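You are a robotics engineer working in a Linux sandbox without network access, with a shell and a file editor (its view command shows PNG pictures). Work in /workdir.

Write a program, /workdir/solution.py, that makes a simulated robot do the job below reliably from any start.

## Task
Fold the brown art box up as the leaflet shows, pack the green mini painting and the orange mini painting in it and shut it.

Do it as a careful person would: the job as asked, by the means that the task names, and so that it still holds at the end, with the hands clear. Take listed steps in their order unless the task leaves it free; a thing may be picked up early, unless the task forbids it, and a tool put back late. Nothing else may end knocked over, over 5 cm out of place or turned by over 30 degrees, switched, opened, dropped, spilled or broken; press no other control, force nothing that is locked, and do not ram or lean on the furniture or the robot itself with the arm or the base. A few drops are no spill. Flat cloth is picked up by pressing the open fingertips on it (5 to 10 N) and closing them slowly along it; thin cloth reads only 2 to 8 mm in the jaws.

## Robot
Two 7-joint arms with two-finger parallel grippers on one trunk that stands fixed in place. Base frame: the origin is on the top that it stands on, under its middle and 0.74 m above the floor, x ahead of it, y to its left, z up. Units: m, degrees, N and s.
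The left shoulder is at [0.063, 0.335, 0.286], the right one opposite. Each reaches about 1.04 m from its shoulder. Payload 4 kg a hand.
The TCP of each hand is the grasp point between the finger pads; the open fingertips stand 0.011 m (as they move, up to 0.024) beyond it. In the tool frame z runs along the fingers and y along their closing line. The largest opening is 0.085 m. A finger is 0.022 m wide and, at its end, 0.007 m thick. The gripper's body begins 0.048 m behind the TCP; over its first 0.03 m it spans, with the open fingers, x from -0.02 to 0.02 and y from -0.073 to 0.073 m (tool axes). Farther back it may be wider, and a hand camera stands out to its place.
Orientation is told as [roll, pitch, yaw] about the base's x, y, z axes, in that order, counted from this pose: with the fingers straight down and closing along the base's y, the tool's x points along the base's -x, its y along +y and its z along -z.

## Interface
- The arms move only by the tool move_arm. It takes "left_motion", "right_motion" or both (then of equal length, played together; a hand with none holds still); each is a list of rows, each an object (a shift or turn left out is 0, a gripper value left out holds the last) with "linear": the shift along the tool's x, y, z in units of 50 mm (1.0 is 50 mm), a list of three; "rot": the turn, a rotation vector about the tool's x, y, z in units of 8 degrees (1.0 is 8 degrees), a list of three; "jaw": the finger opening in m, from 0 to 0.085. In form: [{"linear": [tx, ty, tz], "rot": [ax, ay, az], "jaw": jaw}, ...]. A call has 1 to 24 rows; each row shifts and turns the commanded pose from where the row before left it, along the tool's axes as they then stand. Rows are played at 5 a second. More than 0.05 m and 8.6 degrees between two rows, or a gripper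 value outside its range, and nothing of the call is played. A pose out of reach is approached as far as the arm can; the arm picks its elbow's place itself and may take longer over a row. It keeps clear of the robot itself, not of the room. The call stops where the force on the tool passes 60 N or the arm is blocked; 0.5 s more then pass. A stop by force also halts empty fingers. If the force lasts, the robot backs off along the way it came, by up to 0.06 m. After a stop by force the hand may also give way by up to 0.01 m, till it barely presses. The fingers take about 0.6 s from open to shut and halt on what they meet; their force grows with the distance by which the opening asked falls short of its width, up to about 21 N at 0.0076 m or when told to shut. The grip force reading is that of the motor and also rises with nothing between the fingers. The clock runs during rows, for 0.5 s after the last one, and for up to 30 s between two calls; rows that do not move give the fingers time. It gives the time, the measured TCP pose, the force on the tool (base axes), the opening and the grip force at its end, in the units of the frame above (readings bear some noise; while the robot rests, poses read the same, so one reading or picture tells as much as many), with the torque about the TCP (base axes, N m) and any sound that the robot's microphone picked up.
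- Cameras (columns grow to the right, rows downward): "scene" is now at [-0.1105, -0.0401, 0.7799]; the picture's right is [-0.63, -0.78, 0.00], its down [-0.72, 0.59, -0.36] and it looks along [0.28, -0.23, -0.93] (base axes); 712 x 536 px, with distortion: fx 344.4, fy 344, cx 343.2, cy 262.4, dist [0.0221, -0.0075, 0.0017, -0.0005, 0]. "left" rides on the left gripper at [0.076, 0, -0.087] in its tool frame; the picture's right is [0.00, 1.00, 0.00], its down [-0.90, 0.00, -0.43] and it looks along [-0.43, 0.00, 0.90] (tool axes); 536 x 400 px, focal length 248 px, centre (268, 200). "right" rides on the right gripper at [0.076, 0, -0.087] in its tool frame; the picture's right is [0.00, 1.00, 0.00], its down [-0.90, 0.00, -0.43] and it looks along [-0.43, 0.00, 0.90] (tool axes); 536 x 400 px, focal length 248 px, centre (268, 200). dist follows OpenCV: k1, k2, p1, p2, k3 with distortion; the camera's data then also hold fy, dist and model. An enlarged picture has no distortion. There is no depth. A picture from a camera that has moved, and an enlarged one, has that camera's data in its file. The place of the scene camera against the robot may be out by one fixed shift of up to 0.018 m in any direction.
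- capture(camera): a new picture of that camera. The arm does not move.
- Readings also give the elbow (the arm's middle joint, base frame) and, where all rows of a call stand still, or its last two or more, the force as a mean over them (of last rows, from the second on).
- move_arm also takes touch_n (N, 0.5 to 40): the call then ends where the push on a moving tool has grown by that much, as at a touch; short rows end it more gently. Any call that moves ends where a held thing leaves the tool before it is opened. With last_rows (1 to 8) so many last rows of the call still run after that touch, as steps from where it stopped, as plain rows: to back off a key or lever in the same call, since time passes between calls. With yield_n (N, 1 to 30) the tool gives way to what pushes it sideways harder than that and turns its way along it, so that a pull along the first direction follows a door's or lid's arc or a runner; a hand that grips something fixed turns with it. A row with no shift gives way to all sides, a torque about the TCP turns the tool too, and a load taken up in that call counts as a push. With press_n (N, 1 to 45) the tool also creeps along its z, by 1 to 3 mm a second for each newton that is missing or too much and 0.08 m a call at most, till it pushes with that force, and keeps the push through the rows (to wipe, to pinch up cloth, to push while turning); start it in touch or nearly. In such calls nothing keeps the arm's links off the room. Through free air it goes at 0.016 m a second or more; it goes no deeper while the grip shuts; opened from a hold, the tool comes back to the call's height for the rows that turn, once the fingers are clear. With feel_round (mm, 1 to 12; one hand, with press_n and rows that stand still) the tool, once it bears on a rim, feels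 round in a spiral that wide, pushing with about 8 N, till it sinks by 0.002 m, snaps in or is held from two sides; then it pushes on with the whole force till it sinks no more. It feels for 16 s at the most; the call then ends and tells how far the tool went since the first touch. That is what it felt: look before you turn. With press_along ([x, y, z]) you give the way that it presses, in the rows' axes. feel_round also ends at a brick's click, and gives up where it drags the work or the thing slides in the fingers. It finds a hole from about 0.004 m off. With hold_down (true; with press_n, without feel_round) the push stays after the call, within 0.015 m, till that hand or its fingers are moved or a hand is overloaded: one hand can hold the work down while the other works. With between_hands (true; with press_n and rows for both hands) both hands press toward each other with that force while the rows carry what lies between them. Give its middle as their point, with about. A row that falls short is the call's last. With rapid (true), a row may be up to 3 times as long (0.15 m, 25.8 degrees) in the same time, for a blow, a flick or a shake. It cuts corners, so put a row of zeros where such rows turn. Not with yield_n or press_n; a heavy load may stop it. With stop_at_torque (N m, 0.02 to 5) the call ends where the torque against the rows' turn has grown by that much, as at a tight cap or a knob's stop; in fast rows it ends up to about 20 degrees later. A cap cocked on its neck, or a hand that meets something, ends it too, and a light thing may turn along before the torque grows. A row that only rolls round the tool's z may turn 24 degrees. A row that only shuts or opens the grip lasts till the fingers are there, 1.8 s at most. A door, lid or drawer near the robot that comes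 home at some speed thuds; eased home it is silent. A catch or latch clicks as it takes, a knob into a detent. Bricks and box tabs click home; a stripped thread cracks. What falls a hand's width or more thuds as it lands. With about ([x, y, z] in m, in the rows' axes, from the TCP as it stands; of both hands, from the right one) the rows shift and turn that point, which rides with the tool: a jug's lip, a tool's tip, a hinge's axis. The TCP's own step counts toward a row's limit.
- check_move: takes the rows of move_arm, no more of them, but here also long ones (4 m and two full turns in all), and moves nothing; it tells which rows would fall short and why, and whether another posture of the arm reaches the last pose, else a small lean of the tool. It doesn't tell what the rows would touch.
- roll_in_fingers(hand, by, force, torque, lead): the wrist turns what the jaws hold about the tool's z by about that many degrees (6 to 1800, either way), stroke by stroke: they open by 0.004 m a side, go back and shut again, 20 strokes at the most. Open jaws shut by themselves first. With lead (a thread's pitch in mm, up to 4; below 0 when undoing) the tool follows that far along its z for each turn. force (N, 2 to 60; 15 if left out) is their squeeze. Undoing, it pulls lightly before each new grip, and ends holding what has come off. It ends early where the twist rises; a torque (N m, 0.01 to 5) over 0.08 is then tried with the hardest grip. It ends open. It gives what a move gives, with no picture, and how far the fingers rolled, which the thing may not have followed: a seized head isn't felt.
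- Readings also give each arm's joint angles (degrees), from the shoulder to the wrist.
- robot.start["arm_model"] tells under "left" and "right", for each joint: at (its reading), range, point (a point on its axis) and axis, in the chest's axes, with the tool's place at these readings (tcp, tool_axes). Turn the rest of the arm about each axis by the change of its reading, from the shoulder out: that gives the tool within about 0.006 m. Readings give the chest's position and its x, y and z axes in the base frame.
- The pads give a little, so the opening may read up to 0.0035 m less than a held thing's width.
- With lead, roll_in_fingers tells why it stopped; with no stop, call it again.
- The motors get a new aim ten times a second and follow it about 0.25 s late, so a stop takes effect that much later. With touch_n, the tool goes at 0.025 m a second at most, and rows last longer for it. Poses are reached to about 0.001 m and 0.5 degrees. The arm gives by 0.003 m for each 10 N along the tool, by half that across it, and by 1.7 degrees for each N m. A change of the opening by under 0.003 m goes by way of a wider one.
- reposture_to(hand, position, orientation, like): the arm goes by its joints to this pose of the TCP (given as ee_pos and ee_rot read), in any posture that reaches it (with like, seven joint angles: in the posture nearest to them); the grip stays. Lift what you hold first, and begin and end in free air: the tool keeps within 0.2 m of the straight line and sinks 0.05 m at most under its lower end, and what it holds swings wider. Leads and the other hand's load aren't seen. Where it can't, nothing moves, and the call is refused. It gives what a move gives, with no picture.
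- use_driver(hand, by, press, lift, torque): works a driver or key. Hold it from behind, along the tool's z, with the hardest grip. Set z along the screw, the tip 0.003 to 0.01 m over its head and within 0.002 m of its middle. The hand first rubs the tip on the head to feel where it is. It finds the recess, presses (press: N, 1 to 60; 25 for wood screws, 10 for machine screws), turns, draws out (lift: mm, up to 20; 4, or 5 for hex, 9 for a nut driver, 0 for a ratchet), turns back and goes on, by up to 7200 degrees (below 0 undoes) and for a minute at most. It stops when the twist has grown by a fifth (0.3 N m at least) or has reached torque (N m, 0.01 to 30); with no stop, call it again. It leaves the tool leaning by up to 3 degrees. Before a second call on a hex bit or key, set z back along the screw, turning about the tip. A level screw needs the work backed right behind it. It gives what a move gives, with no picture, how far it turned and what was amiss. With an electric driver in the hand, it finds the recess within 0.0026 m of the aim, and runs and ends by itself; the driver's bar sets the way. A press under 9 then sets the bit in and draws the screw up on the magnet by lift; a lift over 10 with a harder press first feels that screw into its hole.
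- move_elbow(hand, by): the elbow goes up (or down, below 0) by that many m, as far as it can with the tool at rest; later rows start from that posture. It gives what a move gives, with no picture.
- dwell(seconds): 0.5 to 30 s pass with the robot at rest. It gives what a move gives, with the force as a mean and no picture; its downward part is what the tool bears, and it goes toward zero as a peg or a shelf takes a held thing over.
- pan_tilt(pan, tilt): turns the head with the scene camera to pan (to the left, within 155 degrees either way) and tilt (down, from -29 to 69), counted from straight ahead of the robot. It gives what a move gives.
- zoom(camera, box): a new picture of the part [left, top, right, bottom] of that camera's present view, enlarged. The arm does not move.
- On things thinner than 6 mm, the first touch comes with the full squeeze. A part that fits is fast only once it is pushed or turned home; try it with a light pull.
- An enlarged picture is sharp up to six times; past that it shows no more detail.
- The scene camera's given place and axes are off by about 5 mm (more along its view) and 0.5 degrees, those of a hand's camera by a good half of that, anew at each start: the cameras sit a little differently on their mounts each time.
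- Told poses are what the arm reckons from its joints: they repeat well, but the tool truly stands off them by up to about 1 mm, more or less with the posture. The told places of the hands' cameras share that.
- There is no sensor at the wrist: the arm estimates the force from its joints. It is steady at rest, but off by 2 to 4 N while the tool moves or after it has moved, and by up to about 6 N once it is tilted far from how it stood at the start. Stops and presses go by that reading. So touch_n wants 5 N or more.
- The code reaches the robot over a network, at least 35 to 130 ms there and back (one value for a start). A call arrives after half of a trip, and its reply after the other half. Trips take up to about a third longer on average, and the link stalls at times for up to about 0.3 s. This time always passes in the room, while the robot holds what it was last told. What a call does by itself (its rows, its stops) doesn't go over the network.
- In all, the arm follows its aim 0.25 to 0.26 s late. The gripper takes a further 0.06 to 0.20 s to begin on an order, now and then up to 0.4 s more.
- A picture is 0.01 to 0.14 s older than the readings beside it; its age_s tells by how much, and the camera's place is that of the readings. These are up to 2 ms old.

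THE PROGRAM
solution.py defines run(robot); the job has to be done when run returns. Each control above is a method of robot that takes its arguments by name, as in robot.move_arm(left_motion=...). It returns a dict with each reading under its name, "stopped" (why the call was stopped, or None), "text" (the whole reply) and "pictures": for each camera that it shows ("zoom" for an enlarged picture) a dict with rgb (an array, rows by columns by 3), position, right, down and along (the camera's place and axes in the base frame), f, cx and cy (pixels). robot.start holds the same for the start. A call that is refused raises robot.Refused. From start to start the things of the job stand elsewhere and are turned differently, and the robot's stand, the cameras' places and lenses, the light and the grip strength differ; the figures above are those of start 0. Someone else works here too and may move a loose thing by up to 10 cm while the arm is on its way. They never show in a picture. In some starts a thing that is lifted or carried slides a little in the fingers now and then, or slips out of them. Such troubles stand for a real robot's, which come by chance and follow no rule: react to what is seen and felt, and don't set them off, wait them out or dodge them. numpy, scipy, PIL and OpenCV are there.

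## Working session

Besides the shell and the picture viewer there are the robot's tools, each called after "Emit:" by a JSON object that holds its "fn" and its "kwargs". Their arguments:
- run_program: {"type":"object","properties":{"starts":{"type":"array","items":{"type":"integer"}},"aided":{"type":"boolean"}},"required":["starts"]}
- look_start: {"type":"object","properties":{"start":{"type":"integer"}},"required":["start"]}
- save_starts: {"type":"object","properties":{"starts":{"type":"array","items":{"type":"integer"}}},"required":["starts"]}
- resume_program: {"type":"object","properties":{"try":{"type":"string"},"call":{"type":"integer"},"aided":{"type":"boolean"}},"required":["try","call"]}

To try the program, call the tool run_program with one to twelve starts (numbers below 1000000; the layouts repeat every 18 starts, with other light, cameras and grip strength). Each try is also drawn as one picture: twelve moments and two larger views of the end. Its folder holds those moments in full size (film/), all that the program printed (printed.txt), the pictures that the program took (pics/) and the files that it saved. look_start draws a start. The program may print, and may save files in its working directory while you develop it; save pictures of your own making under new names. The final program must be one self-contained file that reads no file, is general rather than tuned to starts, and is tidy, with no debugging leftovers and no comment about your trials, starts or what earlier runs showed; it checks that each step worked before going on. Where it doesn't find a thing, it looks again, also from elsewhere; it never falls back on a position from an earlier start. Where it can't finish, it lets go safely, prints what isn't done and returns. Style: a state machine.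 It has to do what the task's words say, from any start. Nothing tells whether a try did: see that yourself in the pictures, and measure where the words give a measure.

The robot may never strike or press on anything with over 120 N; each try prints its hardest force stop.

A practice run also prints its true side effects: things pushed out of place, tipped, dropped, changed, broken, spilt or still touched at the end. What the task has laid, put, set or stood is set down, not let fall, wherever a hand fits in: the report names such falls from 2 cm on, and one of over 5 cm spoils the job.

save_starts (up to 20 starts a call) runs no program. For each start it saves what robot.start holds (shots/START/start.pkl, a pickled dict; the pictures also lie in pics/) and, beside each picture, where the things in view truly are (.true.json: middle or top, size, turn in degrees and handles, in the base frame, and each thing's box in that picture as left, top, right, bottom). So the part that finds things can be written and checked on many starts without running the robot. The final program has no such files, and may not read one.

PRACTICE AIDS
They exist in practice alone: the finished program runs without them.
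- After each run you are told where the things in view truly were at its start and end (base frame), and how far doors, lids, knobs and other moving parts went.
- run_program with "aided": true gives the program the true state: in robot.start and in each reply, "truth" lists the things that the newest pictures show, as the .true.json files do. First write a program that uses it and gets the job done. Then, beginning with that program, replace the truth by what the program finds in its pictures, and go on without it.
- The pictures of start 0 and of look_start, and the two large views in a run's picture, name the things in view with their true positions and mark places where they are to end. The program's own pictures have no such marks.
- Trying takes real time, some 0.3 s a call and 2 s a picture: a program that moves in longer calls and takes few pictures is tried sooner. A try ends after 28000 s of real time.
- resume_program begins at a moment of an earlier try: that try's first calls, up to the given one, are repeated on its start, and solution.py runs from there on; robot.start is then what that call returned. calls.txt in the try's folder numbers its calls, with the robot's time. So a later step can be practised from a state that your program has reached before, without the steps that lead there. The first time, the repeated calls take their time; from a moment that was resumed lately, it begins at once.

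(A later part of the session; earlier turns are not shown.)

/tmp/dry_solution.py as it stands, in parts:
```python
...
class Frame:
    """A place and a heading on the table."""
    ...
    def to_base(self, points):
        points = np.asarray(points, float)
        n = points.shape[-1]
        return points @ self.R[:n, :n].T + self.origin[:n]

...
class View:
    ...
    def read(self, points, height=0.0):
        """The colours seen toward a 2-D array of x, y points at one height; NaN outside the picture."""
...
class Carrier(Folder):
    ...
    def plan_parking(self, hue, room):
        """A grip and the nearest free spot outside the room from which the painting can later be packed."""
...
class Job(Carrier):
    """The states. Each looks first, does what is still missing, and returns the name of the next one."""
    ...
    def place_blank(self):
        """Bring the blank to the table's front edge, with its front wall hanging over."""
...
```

View /workdir/runs/054_start44/pics/000_scene.png

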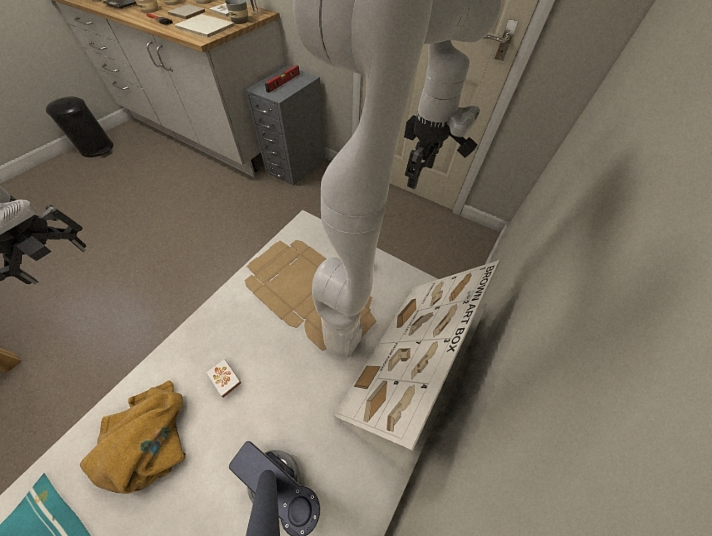

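```bash
cd /workdir && for d in runs/049_* runs/05[134]_*; do n=${d##*start}; m=$((n%18)); if [ $m = 8 -o $m = 9 -o $m = 14 -o $m = 15 ]; then echo "$m ${d#runs/} $(grep -o 'edges .*' $d/log.txt | sed "s/{'scene.*//; s/ mm,//g; s/ degrees//g")"; grep -h "carry" $d/log.txt | head -3| cut -c1-170; fi; done; cat > dev/pk.py <<'P'
import sys,glob,pickle,time,numpy as np
src=''.join(open(f).read() for f in sorted(glob.glob('/workdir/src/[a-f]_*.py')))
open('/tmp/dry_solution.py','w').write(src); sys.path.insert(0,'/tmp'); import dry_solution as S
def load(p):
    d=pickle.load(open(p,'rb')); start=pickle.load(open('/workdir/shots/0/start.pkl','rb'))
    class R: pass
    R.start=start; R.Refused=KeyError; j=S.Job(R); a=d.pop('arms'); d.pop('state'); j.__dict__.update(d); fr=lambda v:S.Frame(*v)
    j.box=fr(j.box); j.paintings={k:fr(v) for k,v in j.paintings.items()}; j.sites={k:fr(v) for k,v in j.sites.items()}
    j.arms.can_reach=lambda *a,**k: True
    return j
def draw(j,room,path='/tmp/m.png',extra=()):
    import cv2
    im=np.full((620,1150,3),255,np.uint8); px=lambda p:(int(400-p[1]),int(560-p[0]))
    cv2.line(im,px((j.front_edge,400)),px((j.front_edge,j.right_edge)),(0,0,0)); cv2.line(im,px((0,j.right_edge)),px((j.front_edge,j.right_edge)),(0,0,0))
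    for f,bl in room:
        for (a,b),(c,d) in bl: cv2.polylines(im,[np.array([px(p) for p in f.to_base([(a,b),(a,d),(c,d),(c,b)])])],True,(200,160,120))
    for p in j.clutter: cv2.circle(im,px(p),2,(0,180,220),-1)
    for p in j.posts: cv2.circle(im,px(p),2,(0,0,0),-1)
    for h,f in list(j.paintings.items())+list(extra):
        cv2.polylines(im,[np.array([px(p) for p in f.to_base([(-38,-25),(-38,25),(38,25),(38,-25)])])],True,{'green':(0,160,0),'orange':(0,100,255)}.get(h,(255,0,255)),2)
    cv2.imwrite(path,im)
P
python3 - <<'P'
exec(open('/workdir/dev/pk.py').read())
j=load('/workdir/runs/054_start44/state_0012.pkl')
j.inspect=lambda *a,**k:None; j.rest=lambda *a:None
S.find_painting=lambda *a,**k:None
def pp(hue,room):
    draw(j,room); print(hue); t=time.time()
    try: print(S.Job.plan_parking(j,hue,room))
    except Exception as e: print(e)
    print(time.time()-t); raise SystemExit
j.plan_parking=pp
j.place_blank()
P
```

```text
15 049_start15 edges 456.0 -754.0 {'tray': (378.0, -300.0) 0.0, 'lid': (421.0, -305.0) -15.0, 'back': (421.0, -215.0) 0.0, 'pack': (363.0, -215.0) 0.0} {'green': (135.0, -658.0) -92.0, 'orange': (208.2, -213.9) 29.0} 
   carry orange Grip(hand='right', turn=0, camera=0, lean=15) (204.0, -210.5) mm, 27.0 degrees -> (230.0, -686.0) mm, 27.0 degrees | true  box 262,-500,-17 t0 g(131,-662,
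   stopped stopped in row 11 (right hand): the force on the tool changed by as much as was asked; the place_blank:1239>make_room:1183>park:1192>carry:1524>carry:1101>lowe
8 049_start8 edges 456.0 -656.0 {'tray': (378.0, -195.0) 0.0, 'lid': (421.0, -160.0) 0.0, 'back': (421.0, -115.0) 0.0, 'pack': (363.0, -115.0) 0.0} {'green': (150.4, -577.1) -21.0, 'orange': (243.0, -82.1) -14.0} 
   carry orange Grip(hand='right', turn=0, camera=0, lean=0) (244.3, -81.4) mm, -14.0 degrees -> (250.0, -608.0) mm, -12.0 degrees | true  box 279,-410,-8 t0 o(245,-82,8,
   stopped stopped in row 10 (right hand): the force on the tool changed by as much as was asked; the place_blank:1239>make_room:1183>park:1192>carry:1524>carry:1101>lowe
   carry green Grip(hand='right', turn=0, camera=0, lean=0) (150.9, -578.3) mm, -20.0 degrees -> (359.8, -144.4) mm, -0.2 degrees | true rbe=90 rlw=90 rs=89 box 364,-116,
9 051_start27 edges 455.0 -652.0 {'tray': (377.0, -190.0) 0.0, 'lid': (420.0, -165.0) 0.0, 'back': (420.0, -115.0) 0.0, 'pack': (362.0, -115.0) 0.0} {'green': (144.9, -565.1) -82.0, 'orange': (299.9, -125.3) -72.0} 
   carry orange Grip(hand='right', turn=0, camera=0, lean=0) (302.7, -124.4) mm, -72.0 degrees -> (230.0, -544.0) mm, -73.0 degrees | true  box 291,-361,-28 t0 o(303,-125
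   stopped stopped in row 10 (right hand): the force on the tool changed by as much as was asked; the place_blank:1261>make_room:1204>park:1214>carry:1544>carry:1111>lowe
   carry green Grip(hand='right', turn=0, camera=0, lean=30) (149.1, -566.6) mm, -83.0 degrees -> (150.0, -604.0) mm, -83.0 degrees | true rbe=90 rlw=90 box 362,-113,0 t0
14 053_start32 edges 456.0 -650.0 {'tray': (378.0, -195.0) 0.0, 'lid': (421.0, -160.0) 0.0, 'back': (421.0, -115.0) 0.0, 'pack': (363.0, -115.0) 0.0} {'green': (170.8, -586.6) 53.0, 'orange': (307.0, -144.1) -14.0} 
   carry orange Grip(hand='right', turn=0, camera=0, lean=0) (298.8, -144.0) mm, -14.0 degrees -> (270.0, -602.0) mm, -12.0 degrees | true  box 289,-408,-14 t0 g(168,-586
   stopped stopped in row 9 (right hand): the force on the tool changed by as much as was asked; the  place_blank:1274>make_room:1217>park:1227>carry:1560>carry:1124>lowe
   carry green Grip(hand='right', turn=0, camera=0, lean=0) (168.6, -586.2) mm, 52.0 degrees -> (361.3, -144.9) mm, 0.4 degrees | true rlw=88 box 364,-114,0 t0 g(168,-586
15 053_start33 edges 456.0 -764.0 {'tray': (378.0, -295.0) 0.0, 'lid': (421.0, -305.0) -15.0, 'back': (421.0, -210.0) 0.0, 'pack': (363.0, -210.0) 0.0} {'green': (137.0, -665.0) -92.0, 'orange': (209.5, -213.1) 28.0} 
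   carry orange Grip(hand='right', turn=0, camera=0, lean=15) (205.4, -209.6) mm, 28.0 degrees -> (230.0, -696.0) mm, 27.0 degrees | true  box 262,-500,-17 t0 g(131,-662,
   stopped stopped in row 11 (right hand): the force on the tool changed by as much as was asked; the place_blank:1274>make_room:1217>park:1227>carry:1560>carry:1124>lowe
14 054_start32 edges 456.0 -650.0 {'tray': (378.0, -195.0) 0.0, 'lid': (421.0, -160.0) 0.0, 'back': (421.0, -115.0) 0.0, 'pack': (363.0, -115.0) 0.0} {'green': (170.0, -586.0) 52.0, 'orange': (307.0, -144.1) -14.0} 
   carry orange Grip(hand='right', turn=0, camera=0, lean=0) (298.8, -144.1) mm, -14.0 degrees -> (270.0, -602.0) mm, -13.0 degrees | true  box 289,-408,-14 t0 g(168,-586
   stopped stopped in row 10 (right hand): the force on the tool changed by as much as was asked; the place_blank:1290>make_room:1233>park:1243>carry:1587>carry:1140>lowe
   carry green Grip(hand='right', turn=0, camera=0, lean=0) (168.5, -586.2) mm, 52.0 degrees -> (359.2, -144.7) mm, 0.5 degrees | true rlw=90 box 362,-113,0 t0 g(168,-586
15 054_start33 edges 456.0 -764.0 {'tray': (378.0, -295.0) 0.0, 'lid': (421.0, -305.0) -15.0, 'back': (421.0, -210.0) 0.0, 'pack': (363.0, -210.0) 0.0} {'green': (137.0, -665.0) -92.0, 'orange': (209.5, -213.1) 28.0} 
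   carry orange Grip(hand='right', turn=0, camera=0, lean=15) (205.4, -209.6) mm, 28.0 degrees -> (230.0, -696.0) mm, 27.0 degrees | true  box 262,-500,-17 t0 g(131,-662,
   carry orange Grip(hand='right', turn=0, camera=0, lean=30) (158.5, -204.1) mm, 32.0 degrees -> (230.0, -696.0) mm, 31.0 degrees | true  box 262,-500,-17 t0 g(131,-662,
   stopped stopped in row 10 (right hand): the force on the tool changed by as much as was asked; the place_blank:1290>make_room:1233>park:1243>carry:1587>carry:1140>lowe
8 054_start44 edges 457.0 -658.0 {'tray': (379.0, -185.0) 0.0, 'lid': (422.0, -160.0) 0.0, 'back': (422.0, -115.0) 0.0, 'pack': (364.0, -115.0) 0.0} {'green': (150.0, -578.0) -22.0, 'orange': (245.0, -81.8) -14.0} 
14 054_start50 edges 457.0 -656.0 {'tray': (379.0, -195.0) 0.0, 'lid': (422.0, -160.0) 0.0, 'back': (422.0, -115.0) 0.0, 'pack': (364.0, -115.0) 0.0} {'green': (170.0, -586.0) 53.0, 'orange': (301.3, -143.1) -14.0} 
   carry orange Grip(hand='right', turn=0, camera=0, lean=0) (300.0, -143.8) mm, -14.0 degrees -> (290.0, -608.0) mm, -14.0 degrees | true  box 289,-408,-14 t0 g(168,-586
   stopped stopped in row 9 (right hand): the force on the tool changed by as much as was asked; the  place_blank:1290>make_room:1233>park:1243>carry:1587>carry:1140>lowe
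15 054_start51 edges 456.0 -752.0 {'tray': (378.0, -290.0) 0.0, 'lid': (421.0, -305.0) -15.0, 'back': (421.0, -205.0) 0.0, 'pack': (363.0, -205.0) 0.0} {'green': (131.0, -657.0) -92.0, 'orange': (203.5, -209.1) 27.0} 
   carry orange Grip(hand='right', turn=0, camera=0, lean=15) (204.4, -208.6) mm, 27.0 degrees -> (230.0, -684.0) mm, 28.0 degrees | true  box 262,-500,-17 t0 g(131,-662,
   stopped stopped in row 11 (right hand): the force on the tool changed by as much as was asked; the place_blank:1290>make_room:1233>park:1243>carry:1587>carry:1140>lowe
   carry green Grip(hand='right', turn=0, camera=0, lean=0) (131.9, -661.1) mm, -93.0 degrees -> (361.3, -233.7) mm, 0.2 degrees | true rlw=90 box 364,-207,0 t0 g(131,-66
orange
the orange painting cannot be moved out of the way
18.348278760910034
```

View /tmp/m.png

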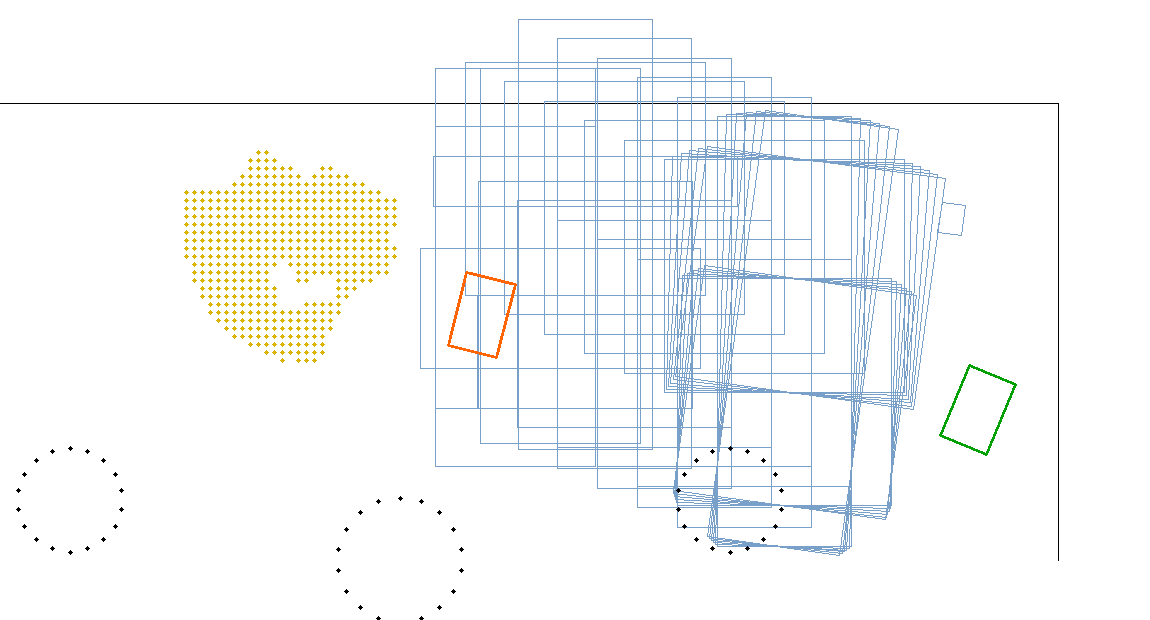

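```bash
cd /workdir && sed -n '60,200p' dev/dry.py; nproc; python3 - <<'P'
exec(open('/workdir/dev/pk.py').read())
j=load('/workdir/runs/054_start44/state_0012.pkl')
j.inspect=lambda *a,**k:None; j.rest=lambda *a:None
S.find_painting=lambda *a,**k:None
import itertools
cnt=[0]
def isl(it,n):
    for x in it: cnt[0]+=1; yield x
S.islice=isl
def pp(hue,room):
    t=time.time()
    try: print(S.Job.plan_parking(j,hue,room))
    except Exception as e: print(e)
    print(time.time()-t,cnt); raise SystemExit
j.plan_parking=pp
j.place_blank()
P
```

```text
    T=maps.truth(start); R=Fake(start); job=S.Job(R); R.job=job
    box=tf(T['brown art box']); scene=S.View('scene',R.start['pictures']['scene'],job.mounts)
    rough=S.search_box(scene,S.Frame(250,-250),{},400,60); job.mounts['scene'][:3]+=(box.origin-S.fit_box([scene],rough,{})[0].origin)@scene.place()[1]
    job.box=box; job.front_edge,job.right_edge=S.table_edges(scene)
    table=S.Grid(S.BASE,(0,job.front_edge),(job.right_edge,420),4.0)
    job.clutter=table.points[::2,::2][S.clutter(scene,table,S.silhouette(scene,box,{}))[::2,::2]>0]
    job.sites={k:job.site(*v) for k,v in S.STAGES.items()}; job.sites['pack']=job.sites['back'].child(-58)
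    job.paintings={h:tf(T[h+' mini painting']) for h in S.SLOTS}
    print('==',start,'edges',job.front_edge,job.right_edge,'clutter y',job.clutter[:,1].min(),[f'{f.x:.0f},{f.y:.0f},{f.yaw:.0f}' for f in job.sites.values()])
    job.rest('left','right')
    for c in(-90,90): job.look_down('right',300,box.y,c)
    job.look=lambda c:None; job.fit=lambda *a,**k:job.box
    S.fold_angle=lambda v,b,f,name,a:f.get(name,0)
    S.find_painting=lambda v,h,g,z=0:job.paintings[h]
    job.check_hold=lambda *a:None; job.arms.lag0=job.arms.lag
    def press(hold,force): job.arms.go(hold.hand,job.on_card(hold,2),job.on_card(hold,0))
    job.press=press; job.arms.opening=lambda h:7
    log=[]
    for name in('drag','swing','carry'):
        def wrap(f,name=name):
            def g(*a,**k):
                log.append(name[0] if name!='carry' else f"[{a[0]} {a[1].hand[0]}{a[1].turn},{a[1].camera},{a[1].lean}>{a[2].x:.0f},{a[2].y:.0f}]"); return f(*a,**k)
            return g
        setattr(job,name,wrap(getattr(job,name)))
    state='place_blank'; N=0; times={}
    while state!=stop and N<70:
        N+=1; t=R.t; c=time.time(); was=state
        try: state=getattr(job,state)()
        except S.Trouble as e: print('  TROUBLE',state,e); break
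        if time.time()-c>9: print('  slow',was,round(time.time()-c))
        times[was]=times.get(was,0)+R.t-t
    print('  ',' '.join(log),'t',round(R.t),'calls',R.n,state)
    if len(sys.argv)==2: print({k:round(v) for k,v in times.items()})
for s in sys.argv[1:]: dry(int(s))
2
(Grip(hand='right', turn=0, camera=0, lean=0), (250.0, -610.0) mm, -14.0 degrees)
34.92404818534851 [457]
```

```bash
cd /workdir && grep -n "shut\|let_go" runs/054_start51/moves.txt | sed -n '1,62p' | sed 's/|| J.*//; s/>_move:1629//' | cut -d: -f2- | cut -c1-190; sed -n '/^shut/,$p' runs/054_start51/log.txt | cut -c1-200;  sed -n '/^shut/,$p' runs/054_start36/log.txt | cut -c1-200
```

```text
375 780 shut:1449>inspect:1584>inspect:677>look_down:634>fly:262>travel:239 | l [397.3 376.1 262. ] F[ 2.  -1.2 -1.6] w85.3 | r [ 364.3 -215.6  230.3] F[ 1.1 -0.1 -1.3] w84.8 
377 786 shut:1452>shut_lid:975>approach:762>stand_by:644>fly:262>travel:239 | l [338.   51.5 174.5] F[ 1.3 -1.7  0. ] w0.0 | r [ 419.4 -405.   174. ] F[ 1.3 -0.6 -1.4] w0.0 
378 788 shut:1452>shut_lid:975>approach:762>stand_by:644>fly:265>reposture:256 | l [338.6  52.1 174.3] F[ 1.  -2.8 -2.1] w0.0 | r [ 419.4 -405.   174. ] F[ 1.6 -0.6 -1.4] w0.0 
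379 792 shut:1452>shut_lid:975>approach:764>reposture:256 | l [338.5  52.2 173.9] F[ 1.3 -2.1 -0.5] w0.0 | r [ 420.5 -404.6  174.3] F[ 1.4 -0.6 -1.2] w0.0 
380 795 shut:1452>shut_lid:975>approach:765>travel:239 | l [ 146.7 -209.4  202.8] F[ 1.8 -1.8 -2.5] w0.0 | r [ 420.5 -404.5  174.1] F[ 1.  -0.5 -1.1] w0.0 
381 798 shut:1452>shut_lid:975>approach:766>travel:239 | l [ 147.2 -209.2  203.2] F[-0.3 -1.3 -0.4] w0.0 | r [ 449.4 -204.1   97.3] F[ 1.   0.1 -0.6] w0.0 
382 799 shut:1452>shut_lid:976 | l [ 147.  -208.9  108.7] F[ 0.1 -0.7 -0.8] w0.0 | r [ 450.  -204.4   66.8] F[-0.3  0.9 -0.5] w0.0 
383 800 shut:1452>shut_lid:978 | l [ 147.1 -209.1  108.5] F[-0.1 -1.  -0.2] w0.0 | r [ 451.5 -204.    60.2] F[1.2 1.4 9.8] w0.0 
384 803 shut:1452>shut_lid:981 | l [ 297.8 -208.1  168.4] F[ 0.  -2.1 -0.1] w0.0 | r [ 451.7 -204.    60. ] F[1.4 1.6 9.9] w0.0 
385 806 shut:1452>shut_lid:982 | l [ 311.1 -208.    93.4] F[ 0.1 -0.3  3. ] w0.0 | r [ 451.9 -204.    59.8] F[2.  1.6 9.5] w0.0 
386 808 shut:1452>shut_lid:984 | l [ 311.1 -208.1   92.9] F[ 0.9 -0.9  1.9] w0.0 | r [ 475.4 -203.7  130. ] F[ 1.3  0.  -1.8] w0.0 
387 810 shut:1452>shut_lid:985 | l [ 315.9 -208.1   86.5] F[-0.8 -3.   1.8] w0.0 | r [ 475.3 -203.7  129.7] F[ 1.4  0.1 -2. ] w0.0 
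388 814 shut:1452>shut_lid:989 | l [ 320.6 -207.8   75.2] F[ 0.  -1.6  1.8] w0.0 | r [ 475.3 -203.7  129.7] F[ 1.3 -0.1 -1.8] w0.0 
389 816 shut:1452>shut_lid:991 | l [ 320.6 -207.8   75.4] F[ 0.5 -1.1  1.9] w0.0 | r [ 461.4 -204.   100.4] F[ 1.1  0.4 -0.9] w0.0 
390 819 shut:1452>shut_lid:992 | l [ 321.  -208.1   72.4] F[-1.2  0.9  9.6] w0.0 | r [ 461.1 -204.1  100.3] F[ 1.4  0.3 -0.8] w0.0 
391 820 let_go:1476 | l [ 321.  -208.2   72.3] F[-1.1  0.7  9.6] w0.0 | r [ 461.1 -204.1  100.3] F[ 1.4  0.4 -0.8] w9.9 
392 822 let_go:1477 | l [ 321.1 -208.4   72.3] F[-0.7  0.1  9.5] w0.0 | r [ 460.4 -203.9  240.6] F[ 1.3  0.1 -0.8] w9.9 
393 824 let_go:1476 | l [ 321.  -208.4   74.1] F[ 1.5 -1.5  1.4] w9.9 | r [ 460.5 -203.9  240.2] F[ 1.   0.  -0.8] w9.9 
394 826 let_go:1477 | l [ 320.2 -207.9  234.4] F[ 0.4 -1.1 -2.7] w9.9 | r [ 460.5 -203.9  240.2] F[ 0.8  0.  -0.5] w9.9 
395 830 let_go:1480>rest:638>fly:262>travel:239 | l [ 320.6 -208.   233.7] F[ 1.  -0.8 -1.7] w9.9 | r [ 419.6 -559.9  261.9] F[ 1.5 -0.3 -1.2] w85.3 
396 835 let_go:1480>rest:638>fly:262>travel:239 | l [397.8 377.  255. ] F[ 2.1 -1.6 -1.1] w85.3 | r [ 420.  -559.4  261.9] F[ 1.4 -0.2 -0.6] w85.3 
397 836 let_go:1480>rest:638>fly:262>travel:244 | l [398.6 376.3 261. ] F[ 0.4 -1.1 -1. ] w85.3 | r [ 420.  -559.4  261.9] F[ 1.4 -0.3 -0.5] w85.3 
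398 839 shut:1449>inspect:1584>inspect:677>look_down:634>fly:262>travel:239 | l [398.8 376.3 260.7] F[-0.8 -2.4 -1. ] w85.3 | r [ 363.6 -214.2  231. ] F[ 1.3 -1.   0.7] w85.3 
399 842 shut:1449>inspect:1584>inspect:677>look_down:634>fly:265>reposture:256 | l [398.8 376.3 260.7] F[-1.4 -2.4 -0.7] w85.3 | r [ 364.2 -214.   231.5] F[ 1.4 -0.4 -1.2] w85.3 
401 847 shut:1452>shut_lid:975>approach:762>stand_by:644>fly:262>travel:239 | l [337.   51.3 173.3] F[ 0.1 -1.9 -1.9] w0.0 | r [ 419.8 -405.5  174.5] F[ 1.5 -0.1 -0.4] w0.0 
402 850 shut:1452>shut_lid:975>approach:764>reposture:256 | l [337.3  51.5 173.2] F[ 1.9 -0.9 -2.1] w0.0 | r [ 420.3 -405.2  174.2] F[ 2.   0.8 -1.7] w0.0 
403 853 shut:1452>shut_lid:975>approach:765>travel:239 | l [ 167.2 -208.7  203.4] F[ 0.6 -0.3 -0.9] w0.0 | r [ 420.3 -405.2  174.3] F[ 2.1  0.9 -1.6] w0.0 
404 855 shut:1452>shut_lid:975>approach:765>travel:244 | l [ 168.5 -210.9  204.6] F[ 0.3 -1.6 -0.3] w0.0 | r [ 420.3 -405.1  174.4] F[ 2.1  0.8 -1.6] w0.0 
405 857 shut:1452>shut_lid:975>approach:766>travel:239 | l [ 168.1 -211.   204.3] F[ 0.6 -0.5  0.2] w0.0 | r [ 471.7 -204.3   97.7] F[ 0.8  0.6 -0.6] w0.0 
406 859 shut:1452>shut_lid:976 | l [ 168.3 -210.2  108.6] F[ 1.4 -2.7 -0.1] w0.0 | r [ 471.9 -204.8   66.2] F[ 1.2  0.8 -0.5] w0.0 
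407 860 shut:1452>shut_lid:978 | l [ 168.6 -210.4  109.5] F[ 0.7 -2.4 -0.8] w0.0 | r [ 473.  -205.2   60.1] F[2.4 0.7 9.3] w0.0 
408 863 shut:1452>shut_lid:981 | l [ 319.2 -208.6  169.1] F[ 0.9 -1.8 -1.9] w0.0 | r [ 473.  -205.2   60.1] F[2.6 0.9 9.4] w0.0 
409 866 shut:1452>shut_lid:982 | l [ 325.8 -214.8  110.1] F[-10.7   0.8  24.4] w0.0 | r [ 473.2 -205.2   60. ] F[2.7 0.7 8.8] w0.0 
410 868 shut:1452>shut_lid:984 | l [ 332.2 -209.1   92.7] F[ 1.3 -0.4 -0.8] w0.0 | r [ 497.5 -204.8  129.8] F[ 0.9  0.2 -0.9] w0.0 
411 869 shut:1452>shut_lid:985 | l [ 338.  -208.8   86.1] F[-0.2 -1.6 -1.1] w0.0 | r [ 497.5 -204.7  129.7] F[ 1.3  0.2 -0.8] w0.0 
412 871 shut:1452>shut_lid:986 | l [ 337.7 -209.    86.4] F[-0.3 -0.9 -1.4] w0.0 | r [ 464.3 -205.1  111.4] F[ 1.9 -0.5 -0.9] w0.0 
413 873 shut:1452>shut_lid:987 | l [ 337.7 -209.    86.4] F[ 0.  -1.2 -1.6] w0.0 | r [ 450.9 -204.8  100.5] F[ 1.3  0.  -0.5] w0.0 
414 877 shut:1452>shut_lid:989 | l [ 341.9 -209.    74.5] F[ 0.1 -2.5 -0.3] w0.0 | r [ 460.5 -205.2   70.3] F[ 1.4  1.3 -0.6] w0.0 
415 879 shut:1452>shut_lid:991 | l [ 341.6 -209.3   75.3] F[-0.5 -2.  -0.2] w0.0 | r [ 482.9 -204.8  100.4] F[ 2.5  1.6 -0.5] w0.0 
416 881 shut:1452>shut_lid:992 | l [ 341.3 -209.6   68.7] F[-0.4 -1.8  1.2] w0.0 | r [ 482.8 -204.6  100.1] F[ 2.2  1.7 -0.7] w0.0 
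417 883 shut:1452>shut_lid:995 | l [ 341.5 -209.3   68.5] F[-0.7 -1.5  1.4] w0.0 | r [ 446.6 -205.    74.9] F[ 1.9  0.9 -0.4] w0.0 
418 885 shut:1452>shut_lid:996 | l [ 341.3 -209.1   68.2] F[-1.2 -0.9 -0.2] w0.0 | r [ 448.1 -205.4   64.2] F[ 2.2  0.8 -0.8] w0.0 
419 889 shut:1452>shut_lid:997>wait:159 | l [ 341.3 -209.2   67.8] F[-1.1 -1.   1. ] w0.0 | r [ 448.  -205.4   64.3] F[ 1.7  0.7 -1.2] w0.0 
420 891 shut:1452>shut_lid:998 | l [ 341.8 -208.9  100.6] F[-0.2 -2.  -1.2] w0.0 | r [ 447.8 -205.1  100.4] F[ 1.3  0.5 -1.5] w0.0 
421 894 check_shut:1458>withdraw:651>stand_by:644>fly:262>travel:239 | l [ 341.7 -208.9  100.4] F[ 1.  -1.9 -2.5] w0.0 | r [ 419.3 -405.9  174.8] F[ 2.2 -0.5 -1. ] w0.0 
422 896 check_shut:1458>withdraw:651>stand_by:644>fly:262>travel:239 | l [337.5  51.2 174.5] F[ 1.1 -2.6 -0.9] w0.0 | r [ 419.6 -405.4  174.5] F[ 2.1  0.3 -1.4] w0.0 
423 900 check_shut:1459>wait:159 | l [337.4  51.2 174.5] F[ 0.1 -2.1 -2.1] w0.0 | r [ 419.6 -405.5  174.5] F[ 2.   0.2 -1.5] w0.0 
424 903 check_shut:1460>inspect:1584>inspect:677>look_down:634>fly:262>travel:239 | l [337.4  51.3 174.5] F[ 0.9 -0.9 -1.9] w0.0 | r [ 385.1 -214.7  230.1] F[ 2.3  0.1 -0.9] w84.8 
425 906 check_shut:1460>inspect:1584>inspect:677>look_down:634>fly:265>reposture:256 | l [337.4  51.3 174.5] F[ 0.5 -1.6 -1.1] w0.0 | r [ 385.7 -214.9  231.8] F[ 1.8  0.  -1.7] w84.8 
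427 912 check_shut:1460>inspect:1584>inspect:677>look_down:634>fly:262>travel:239 | l [337.4  51.3 174.5] F[ 1.3 -1.7 -1.8] w0.0 | r [ 385.2 -195.4  231. ] F[ 1.2 -0.7 -0.9] w84.8 
429 916 check_shut:1460>inspect:1584>inspect:677>look_down:634>fly:262>travel:239 | l [337.4  51.3 174.5] F[ 1.6 -1.4 -1.5] w0.0 | r [ 385.2 -205.5  231.6] F[ 2.8  0.2 -0.7] w84.8 
431 919 let_go:1476 | l [337.4  51.3 174.5] F[ 1.2 -1.8 -1.4] w0.0 | r [ 385.4 -205.7  231.2] F[ 2.3  0.1 -0.8] w84.8 
432 920 let_go:1477 | l [337.4  51.3 174.5] F[ 1.  -1.9 -1.6] w0.0 | r [ 385.3 -205.6  239.8] F[ 2.   0.1 -1.2] w84.8 
433 921 let_go:1476 | l [337.4  51.3 174.4] F[ 0.5 -1.9 -1.9] w9.9 | r [ 385.4 -205.6  239.5] F[ 1.9  0.2 -1. ] w84.8 
434 923 let_go:1477 | l [337.7  51.4 240. ] F[-0.9 -0.7 -1.9] w9.9 | r [ 385.4 -205.6  239.5] F[ 1.8  0.1 -1.3] w84.8 
435 925 let_go:1480>rest:638>fly:262>travel:239 | l [337.5  51.2 239.7] F[-0.6 -1.9 -0.9] w9.9 | r [ 420.2 -559.9  260.7] F[ 1.8  0.3 -0.4] w84.8 
436 930 let_go:1480>rest:638>fly:262>travel:239 | l [399.5 377.1 260.9] F[ 0.4 -2.6 -2.2] w85.3 | r [ 420.2 -559.7  260.7] F[ 1.8  0.  -0.2] w84.8 
437 934 check_shut:1459>wait:159 | l [399.5 376.6 260.8] F[ 0.7 -2.9 -2.2] w85.3 | r [ 420.2 -559.7  260.7] F[ 1.6  0.2 -0.1] w84.8 
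438 938 check_shut:1460>inspect:1584>inspect:677>look_down:634>fly:262>travel:239 | l [399.5 376.6 260.8] F[ 0.5 -0.3 -3.1] w85.3 | r [ 386.1 -215.4  230.6] F[ 2.  -0.7 -1.3] w84.8 
440 944 check_shut:1460>inspect:1584>inspect:677>look_down:634>fly:262>travel:239 | l [399.5 376.6 260.8] F[ 1.2 -0.8 -2.2] w85.3 | r [ 385.5 -195.8  230.1] F[ 1.6 -0.1 -0.2] w84.8 
442 948 check_shut:1460>inspect:1584>inspect:677>look_down:634>fly:262>travel:239 | l [399.5 376.6 260.8] F[ 2.  -1.4 -2.6] w85.3 | r [ 385.9 -205.4  230.5] F[ 1.5 -0.2 -0.4] w84.8 
444 950 let_go:1476 | l [399.5 376.6 260.8] F[ 1.7 -1.3 -2.4] w85.3 | r [ 385.9 -205.4  230.3] F[ 1.6 -0.4 -0.3] w84.8 
shut call 374 t 778
   saw 364.1,-204.6,0.2 | true fw=89 iw=96 rbe=92 rlw=90 rs=89 lf=57 lbe=87 lfe=90 llw=91 ls=89 wt=83 box 364,-207,0 t0 g(361,-247,11,1,t0) o(360,-177,11,1,t0)
   INJECT mode 4
   TROUBLE Trouble('the lid did not go down')
shut call 397 t 836
   saw 385.4,-205.3,0.4 | true bw=52 fw=89 iw=96 rlw=90 rs=89 l=50 lf=46 lbe=87 lfe=90 llw=91 ls=89 wt=83 box 385,-205,0 t0 g(380,-245,11,2,t0) o(381,-175,11,1,t0)
check_shut call 420 t 891
   TROUBLE Trouble('the box was not found')
check_shut call 436 t 930
   TROUBLE Trouble('the box was not found')
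check_shut call 449 t 959
   TROUBLE Trouble('the box was not found')
check_shut call 461 t 985
   TROUBLE Trouble('the box was not found')
end t 1003
shut call 388 t 772
   saw 315.1,-109.7,-0.8 | true fw=89 iw=97 rfe=90 rlw=88 lf=59 lbe=88 lfe=90 llw=92 ls=89 wt=82 box 315,-112,0 t0 g(310,-156,11,0,t0) o(312,-82,11,-1,t0)
   INJECT mode 1
   TROUBLE Trouble('injected')
shut call 405 t 811
   saw 362.2,-110.2,-1.2 | true bw=49 fw=89 iw=97 rbe=92 rlw=88 rs=89 l=25 lf=58 lbe=88 llw=92 ls=89 wt=82 box 362,-112,-1 t0 g(355,-156,11,0,t0) o(358,-82,11,-1,t0)
move_back call 407 t 815
   saw 362.6,-113.4,-0.8 | true bw=49 fw=89 iw=97 rbe=92 rlw=88 rs=89 l=25 lf=58 lbe=88 llw=92 ls=89 wt=82 box 362,-112,-1 t0 g(355,-156,11,0,t0) o(358,-82,11,-1,t0)
move_back call 417 t 833
   saw 314.3,-111.4,-0.5 | true bw=48 fw=89 iw=96 rbe=92 rlw=88 rs=89 l=24 lf=58 lbe=88 llw=92 ls=89 wt=83 box 314,-113,0 t0 g(308,-157,11,0,t0) o(310,-83,11,-1,t0)
pack call 419 t 835
   saw 314.8,-110.7,-0.6 | true fw=89 iw=96 rfe=90 rlw=88 rs=89 l=24 lf=58 lbe=88 lfe=90 llw=92 ls=89 wt=83 box 314,-113,0 t0 g(308,-157,11,0,t0) o(310,-83,11,-1,t0)
shut call 421 t 836
   saw 314.7,-110.7,-0.6 | true fw=89 iw=96 rfe=90 rlw=88 rs=89 l=24 lf=58 lbe=88 lfe=90 llw=92 ls=89 wt=83 box 314,-113,0 t0 g(308,-157,11,0,t0) o(310,-83,11,-1,t0)
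   TROUBLE Trouble('the front wall was not felt under the fingers')
shut call 437 t 874
end t 874
```

```bash
cd /workdir && grep "shut\|let_go" runs/054_start36/moves.txt | sed 's/>_move:1629//' | cut -c1-250 | sed -n '1,40p'
```

```text
389 775 shut:1449>inspect:1584>inspect:677>look_down:634>fly:262>travel:239 | l [340.  144.7 173.9] F[-0.3  1.   0.3] w0.0 | r [315.4 -99.6 230.6] F[-0.8 -0.6  0.3] w84.7 || J [ 59  15  32 119 -10  49 -21] [  19   12  -27  110    6   60 -139]
391 780 shut:1452>shut_lid:975>approach:762>stand_by:644>fly:262>travel:239 | l [339.9 147.8 174.1] F[-1.5  1.2  0.6] w0.0 | r [ 419.7 -309.8  172.3] F[-1.3 -0.6  0.3] w0.0 || J [ 30  14  -3 118   1  48 147] [-27  22 -40 113  18  51 -22]
392 783 shut:1452>shut_lid:975>approach:765>travel:239 | l [ 100.2 -110.1  203.8] F[0.4 1.  1.7] w0.0 | r [ 419.6 -309.8  172.3] F[-0.7 -0.6  0. ] w0.0 || J [ 77  24 -10  96   5  60  91] [-27  22 -40 113  18  51 -22]
393 785 shut:1452>shut_lid:975>approach:766>travel:239 | l [ 100.6 -109.8  203.8] F[0.2 1.3 1.9] w0.0 | r [ 400.1 -110.3   96.8] F[-2.3  0.1 -0.4] w0.0 || J [ 77  24 -11  96   5  60  91] [  4  56 -35  80  10  81 -39]
394 786 shut:1452>shut_lid:976 | l [ 100.7 -109.   108.6] F[1.1 0.4 0.7] w0.0 | r [ 400.1 -111.2   65.7] F[-1.8  0.6 -0.4] w0.0 || J [ 78  32  -9 104   7  45  90] [  4  59 -35  80  12  78 -39]
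395 788 shut:1452>shut_lid:978 | l [ 100.7 -109.5  109.1] F[0.9 0.7 1.2] w0.0 | r [ 402.5 -110.7   60.2] F[-1.  -1.1 11.8] w0.0 || J [ 78  32  -9 104   6  45  90] [  4  60 -35  80  12  78 -39]
396 791 shut:1452>shut_lid:981 | l [ 251.  -110.9  168.9] F[-1.  -1.   1.5] w0.0 | r [ 402.6 -110.7   60.1] F[-1.9 -0.7 12.4] w0.0 || J [ 61  31  -9  91   5  58 110] [  4  60 -35  80  12  78 -39]
397 793 shut:1452>shut_lid:982 | l [ 264.2 -111.6   93.5] F[-0.8 -0.2  4.3] w0.0 | r [ 402.7 -110.7   59.9] F[-1.5 -0.9 10.7] w0.0 || J [ 60  38  -9  95   7  47 109] [  4  60 -35  80  12  78 -39]
398 796 shut:1452>shut_lid:984 | l [ 264.2 -111.6   93.1] F[-1.1 -0.1  3.7] w0.0 | r [ 426.6 -111.4  129.8] F[-1.   0.2 -1.2] w0.0 || J [ 60  38  -9  95   7  47 109] [  4  42 -36  91  16  66 -44]
399 797 let_go:1476 | l [ 264.2 -111.6   93.1] F[-1.  -0.2  3.8] w0.0 | r [ 426.5 -111.4  129.5] F[-1.2  0.7 -0.4] w10.0 || J [ 60  38  -9  95   7  47 109] [  5  42 -36  91  16  66 -44]
400 799 let_go:1477 | l [ 264.1 -111.5   93.2] F[-1.1 -0.4  3.1] w0.0 | r [ 427.1 -111.4  239.5] F[-2.1 -0.1 -0.6] w10.0 || J [ 59  38  -9  95   7  47 109] [  3  34 -39  82  11  82 -42]
401 800 let_go:1476 | l [ 264.2 -111.4   93. ] F[-0.9  0.6  3.3] w10.0 | r [ 427.1 -111.4  239.3] F[ 0.2  0.  -1.1] w10.0 || J [ 60  38  -9  95   7  47 109] [  3  34 -39  82  12  82 -42]
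402 802 let_go:1477 | l [ 265.  -111.5  240.1] F[-0.2 -1.1  1.4] w10.0 | r [ 427.1 -111.4  239.3] F[ 0.2  0.9 -1.1] w10.0 || J [ 58  28 -10  83   5  70 111] [  3  34 -39  82  11  82 -42]
403 806 let_go:1480>rest:638>fly:262>travel:239 | l [ 264.9 -111.5  239.7] F[-0.4 -1.1  1.1] w10.0 | r [ 421.5 -560.2  260.2] F[0.  1.4 0.1] w85.1 || J [ 58  28 -10  83   5  70 111] [-58  23 -36  92  14  70  19]
404 811 let_go:1480>rest:638>fly:262>travel:239 | l [401.8 377.3 260.9] F[-0.3  0.   1.3] w85.1 | r [ 421.7 -559.8  260. ] F[-1.9 -0.2  0.2] w85.1 || J [ 25   9  39 108  -6  66  16] [-58  23 -36  92  14  70  19]
405 811 let_go:1480>rest:638>fly:262>travel:244 | l [400.2 376.6 261.1] F[-0.4  0.3  1.4] w85.1 | r [ 421.7 -559.8  260. ] F[-1.  -0.5 -0.3] w85.1 || J [ 26   8  38 108  -6  65  15] [-58  23 -36  92  14  70  19]
406 815 shut:1449>inspect:1584>inspect:677>look_down:634>fly:262>travel:239 | l [400.  376.8 260.9] F[-1.8  0.6  2.1] w85.1 | r [315.9 -99.9 230.8] F[-2.2 -0.2  0. ] w85.1 || J [ 26   8  38 108  -5  65  15] [  39   10   -3  110    1   60 -132]
422 839 shut:1449>inspect:1584>inspect:677>look_down:634>fly:262>travel:239 | l [400.1 376.8 261. ] F[-1.8  0.4  1.7] w85.1 | r [ 315.4 -100.9  231.2] F[-0.9  0.1  0.3] w85.1 || J [ 26   8  38 108  -5  65  15] [  58   10   20  111   -4   60 -127]
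424 844 shut:1452>shut_lid:975>approach:762>stand_by:644>fly:262>travel:239 | l [340.6 146.8 171.8] F[-1.   0.7  1.1] w0.0 | r [ 420.9 -310.6  173.8] F[-0.6  0.9  0.1] w0.0 || J [ 33  14   0 118   0  48 147] [ 13  17  13 114  -5  50   2]
425 845 shut:1452>shut_lid:975>approach:762>stand_by:644>fly:262>travel:244 | l [339.3 147.1 174.4] F[-0.6  0.5  1.6] w0.0 | r [ 420.9 -310.6  173.9] F[-1.4  0.5 -0.4] w0.0 || J [ 33  14   0 118   0  48 147] [ 13  17  13 114  -5  50   2]
426 848 shut:1452>shut_lid:975>approach:764>reposture:256 | l [339.4 147.1 174.1] F[-1.1  0.9  1.6] w0.0 | r [ 420.4 -310.8  173.7] F[-2.2  0.3 -0.5] w0.0 || J [ 33  14   0 118   0  48 147] [-19  19 -28 113  11  50 -15]
427 851 shut:1452>shut_lid:975>approach:765>travel:239 | l [ 100.7 -110.8  204.3] F[0.1 0.1 0.5] w0.0 | r [ 420.3 -310.8  173.7] F[-1.6 -0.8 -0.4] w0.0 || J [79 24 -8 96  4 60 92] [-19  19 -28 113  11  50 -15]
428 854 shut:1452>shut_lid:975>approach:766>travel:239 | l [  99.9 -110.8  203.5] F[-0.2  0.5  0.7] w0.0 | r [ 400.8 -111.8   98.1] F[-2.6  0.5  0. ] w0.0 || J [79 24 -8 96  4 60 92] [  8  54 -27  80   4  81 -34]
429 855 shut:1452>shut_lid:976 | l [ 100.2 -111.   109. ] F[-1.  -1.   1.5] w0.0 | r [ 400.4 -111.9   66.7] F[-2.  -0.9  0.5] w0.0 || J [ 79  32  -8 103   7  45  90] [  9  56 -26  80   5  78 -33]
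430 856 shut:1452>shut_lid:978 | l [ 100.2 -110.9  109.3] F[-1.1 -1.2  1.2] w0.0 | r [ 400.8 -112.    55.3] F[-2.4 -1.  -0.2] w0.0 || J [ 79  32  -8 103   7  45  90] [  8  58 -27  80   6  77 -34]
431 858 let_go:1476 | l [ 100.4 -111.   108.1] F[-0.8 -0.9  1.3] w10.0 | r [ 400.7 -112.    55.5] F[-2.9 -0.3 -0.7] w0.0 || J [ 79  32  -8 103   7  45  90] [  8  58 -27  80   6  77 -34]
432 860 let_go:1477 | l [  99.6 -110.8  239.8] F[-0.8  1.4  1.9] w10.0 | r [ 400.7 -112.    55.5] F[-3.6 -0.1 -0.7] w0.0 || J [ 78  22 -10  92   4  66  92] [  8  58 -27  80   6  77 -34]
433 862 let_go:1476 | l [  99.6 -110.9  239.3] F[-0.9  1.4  2.6] w10.0 | r [ 400.7 -112.    55.5] F[-2.9  0.  -1. ] w10.0 || J [ 78  22 -10  92   4  66  92] [  8  58 -27  80   6  77 -34]
434 864 let_go:1477 | l [  99.6 -110.9  239.3] F[-0.7  1.2  2.5] w10.0 | r [ 400.5 -111.8  240.9] F[-1.9  0.9 -1.1] w10.0 || J [ 78  22 -10  92   4  66  92] [  8  43 -29  71   0  99 -36]
435 868 let_go:1480>rest:638>fly:262>travel:239 | l [  99.6 -110.9  239.3] F[-0.3  1.2  2. ] w10.0 | r [ 419.  -560.9  260.7] F[-0.5  0.2 -0.6] w85.1 || J [ 78  22 -10  92   4  66  92] [-51  21 -25  92   9  70  24]
436 873 let_go:1480>rest:638>fly:262>travel:239 | l [400.4 377.3 258.9] F[-0.7  1.2  1.4] w85.1 | r [ 419.5 -560.4  260.5] F[-1.6  0.6 -0.2] w85.1 || J [ 30   9  45 108  -8  66  18] [-50  21 -25  92   9  70  24]
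437 874 let_go:1480>rest:638>fly:262>travel:244 | l [400.6 376.3 261. ] F[-0.4  0.7  1.3] w85.1 | r [ 419.4 -560.6  260.5] F[-1.8  0.1 -0.1] w85.1 || J [ 31   9  45 108  -7  66  17] [-50  21 -25  92   9  70  24]
```

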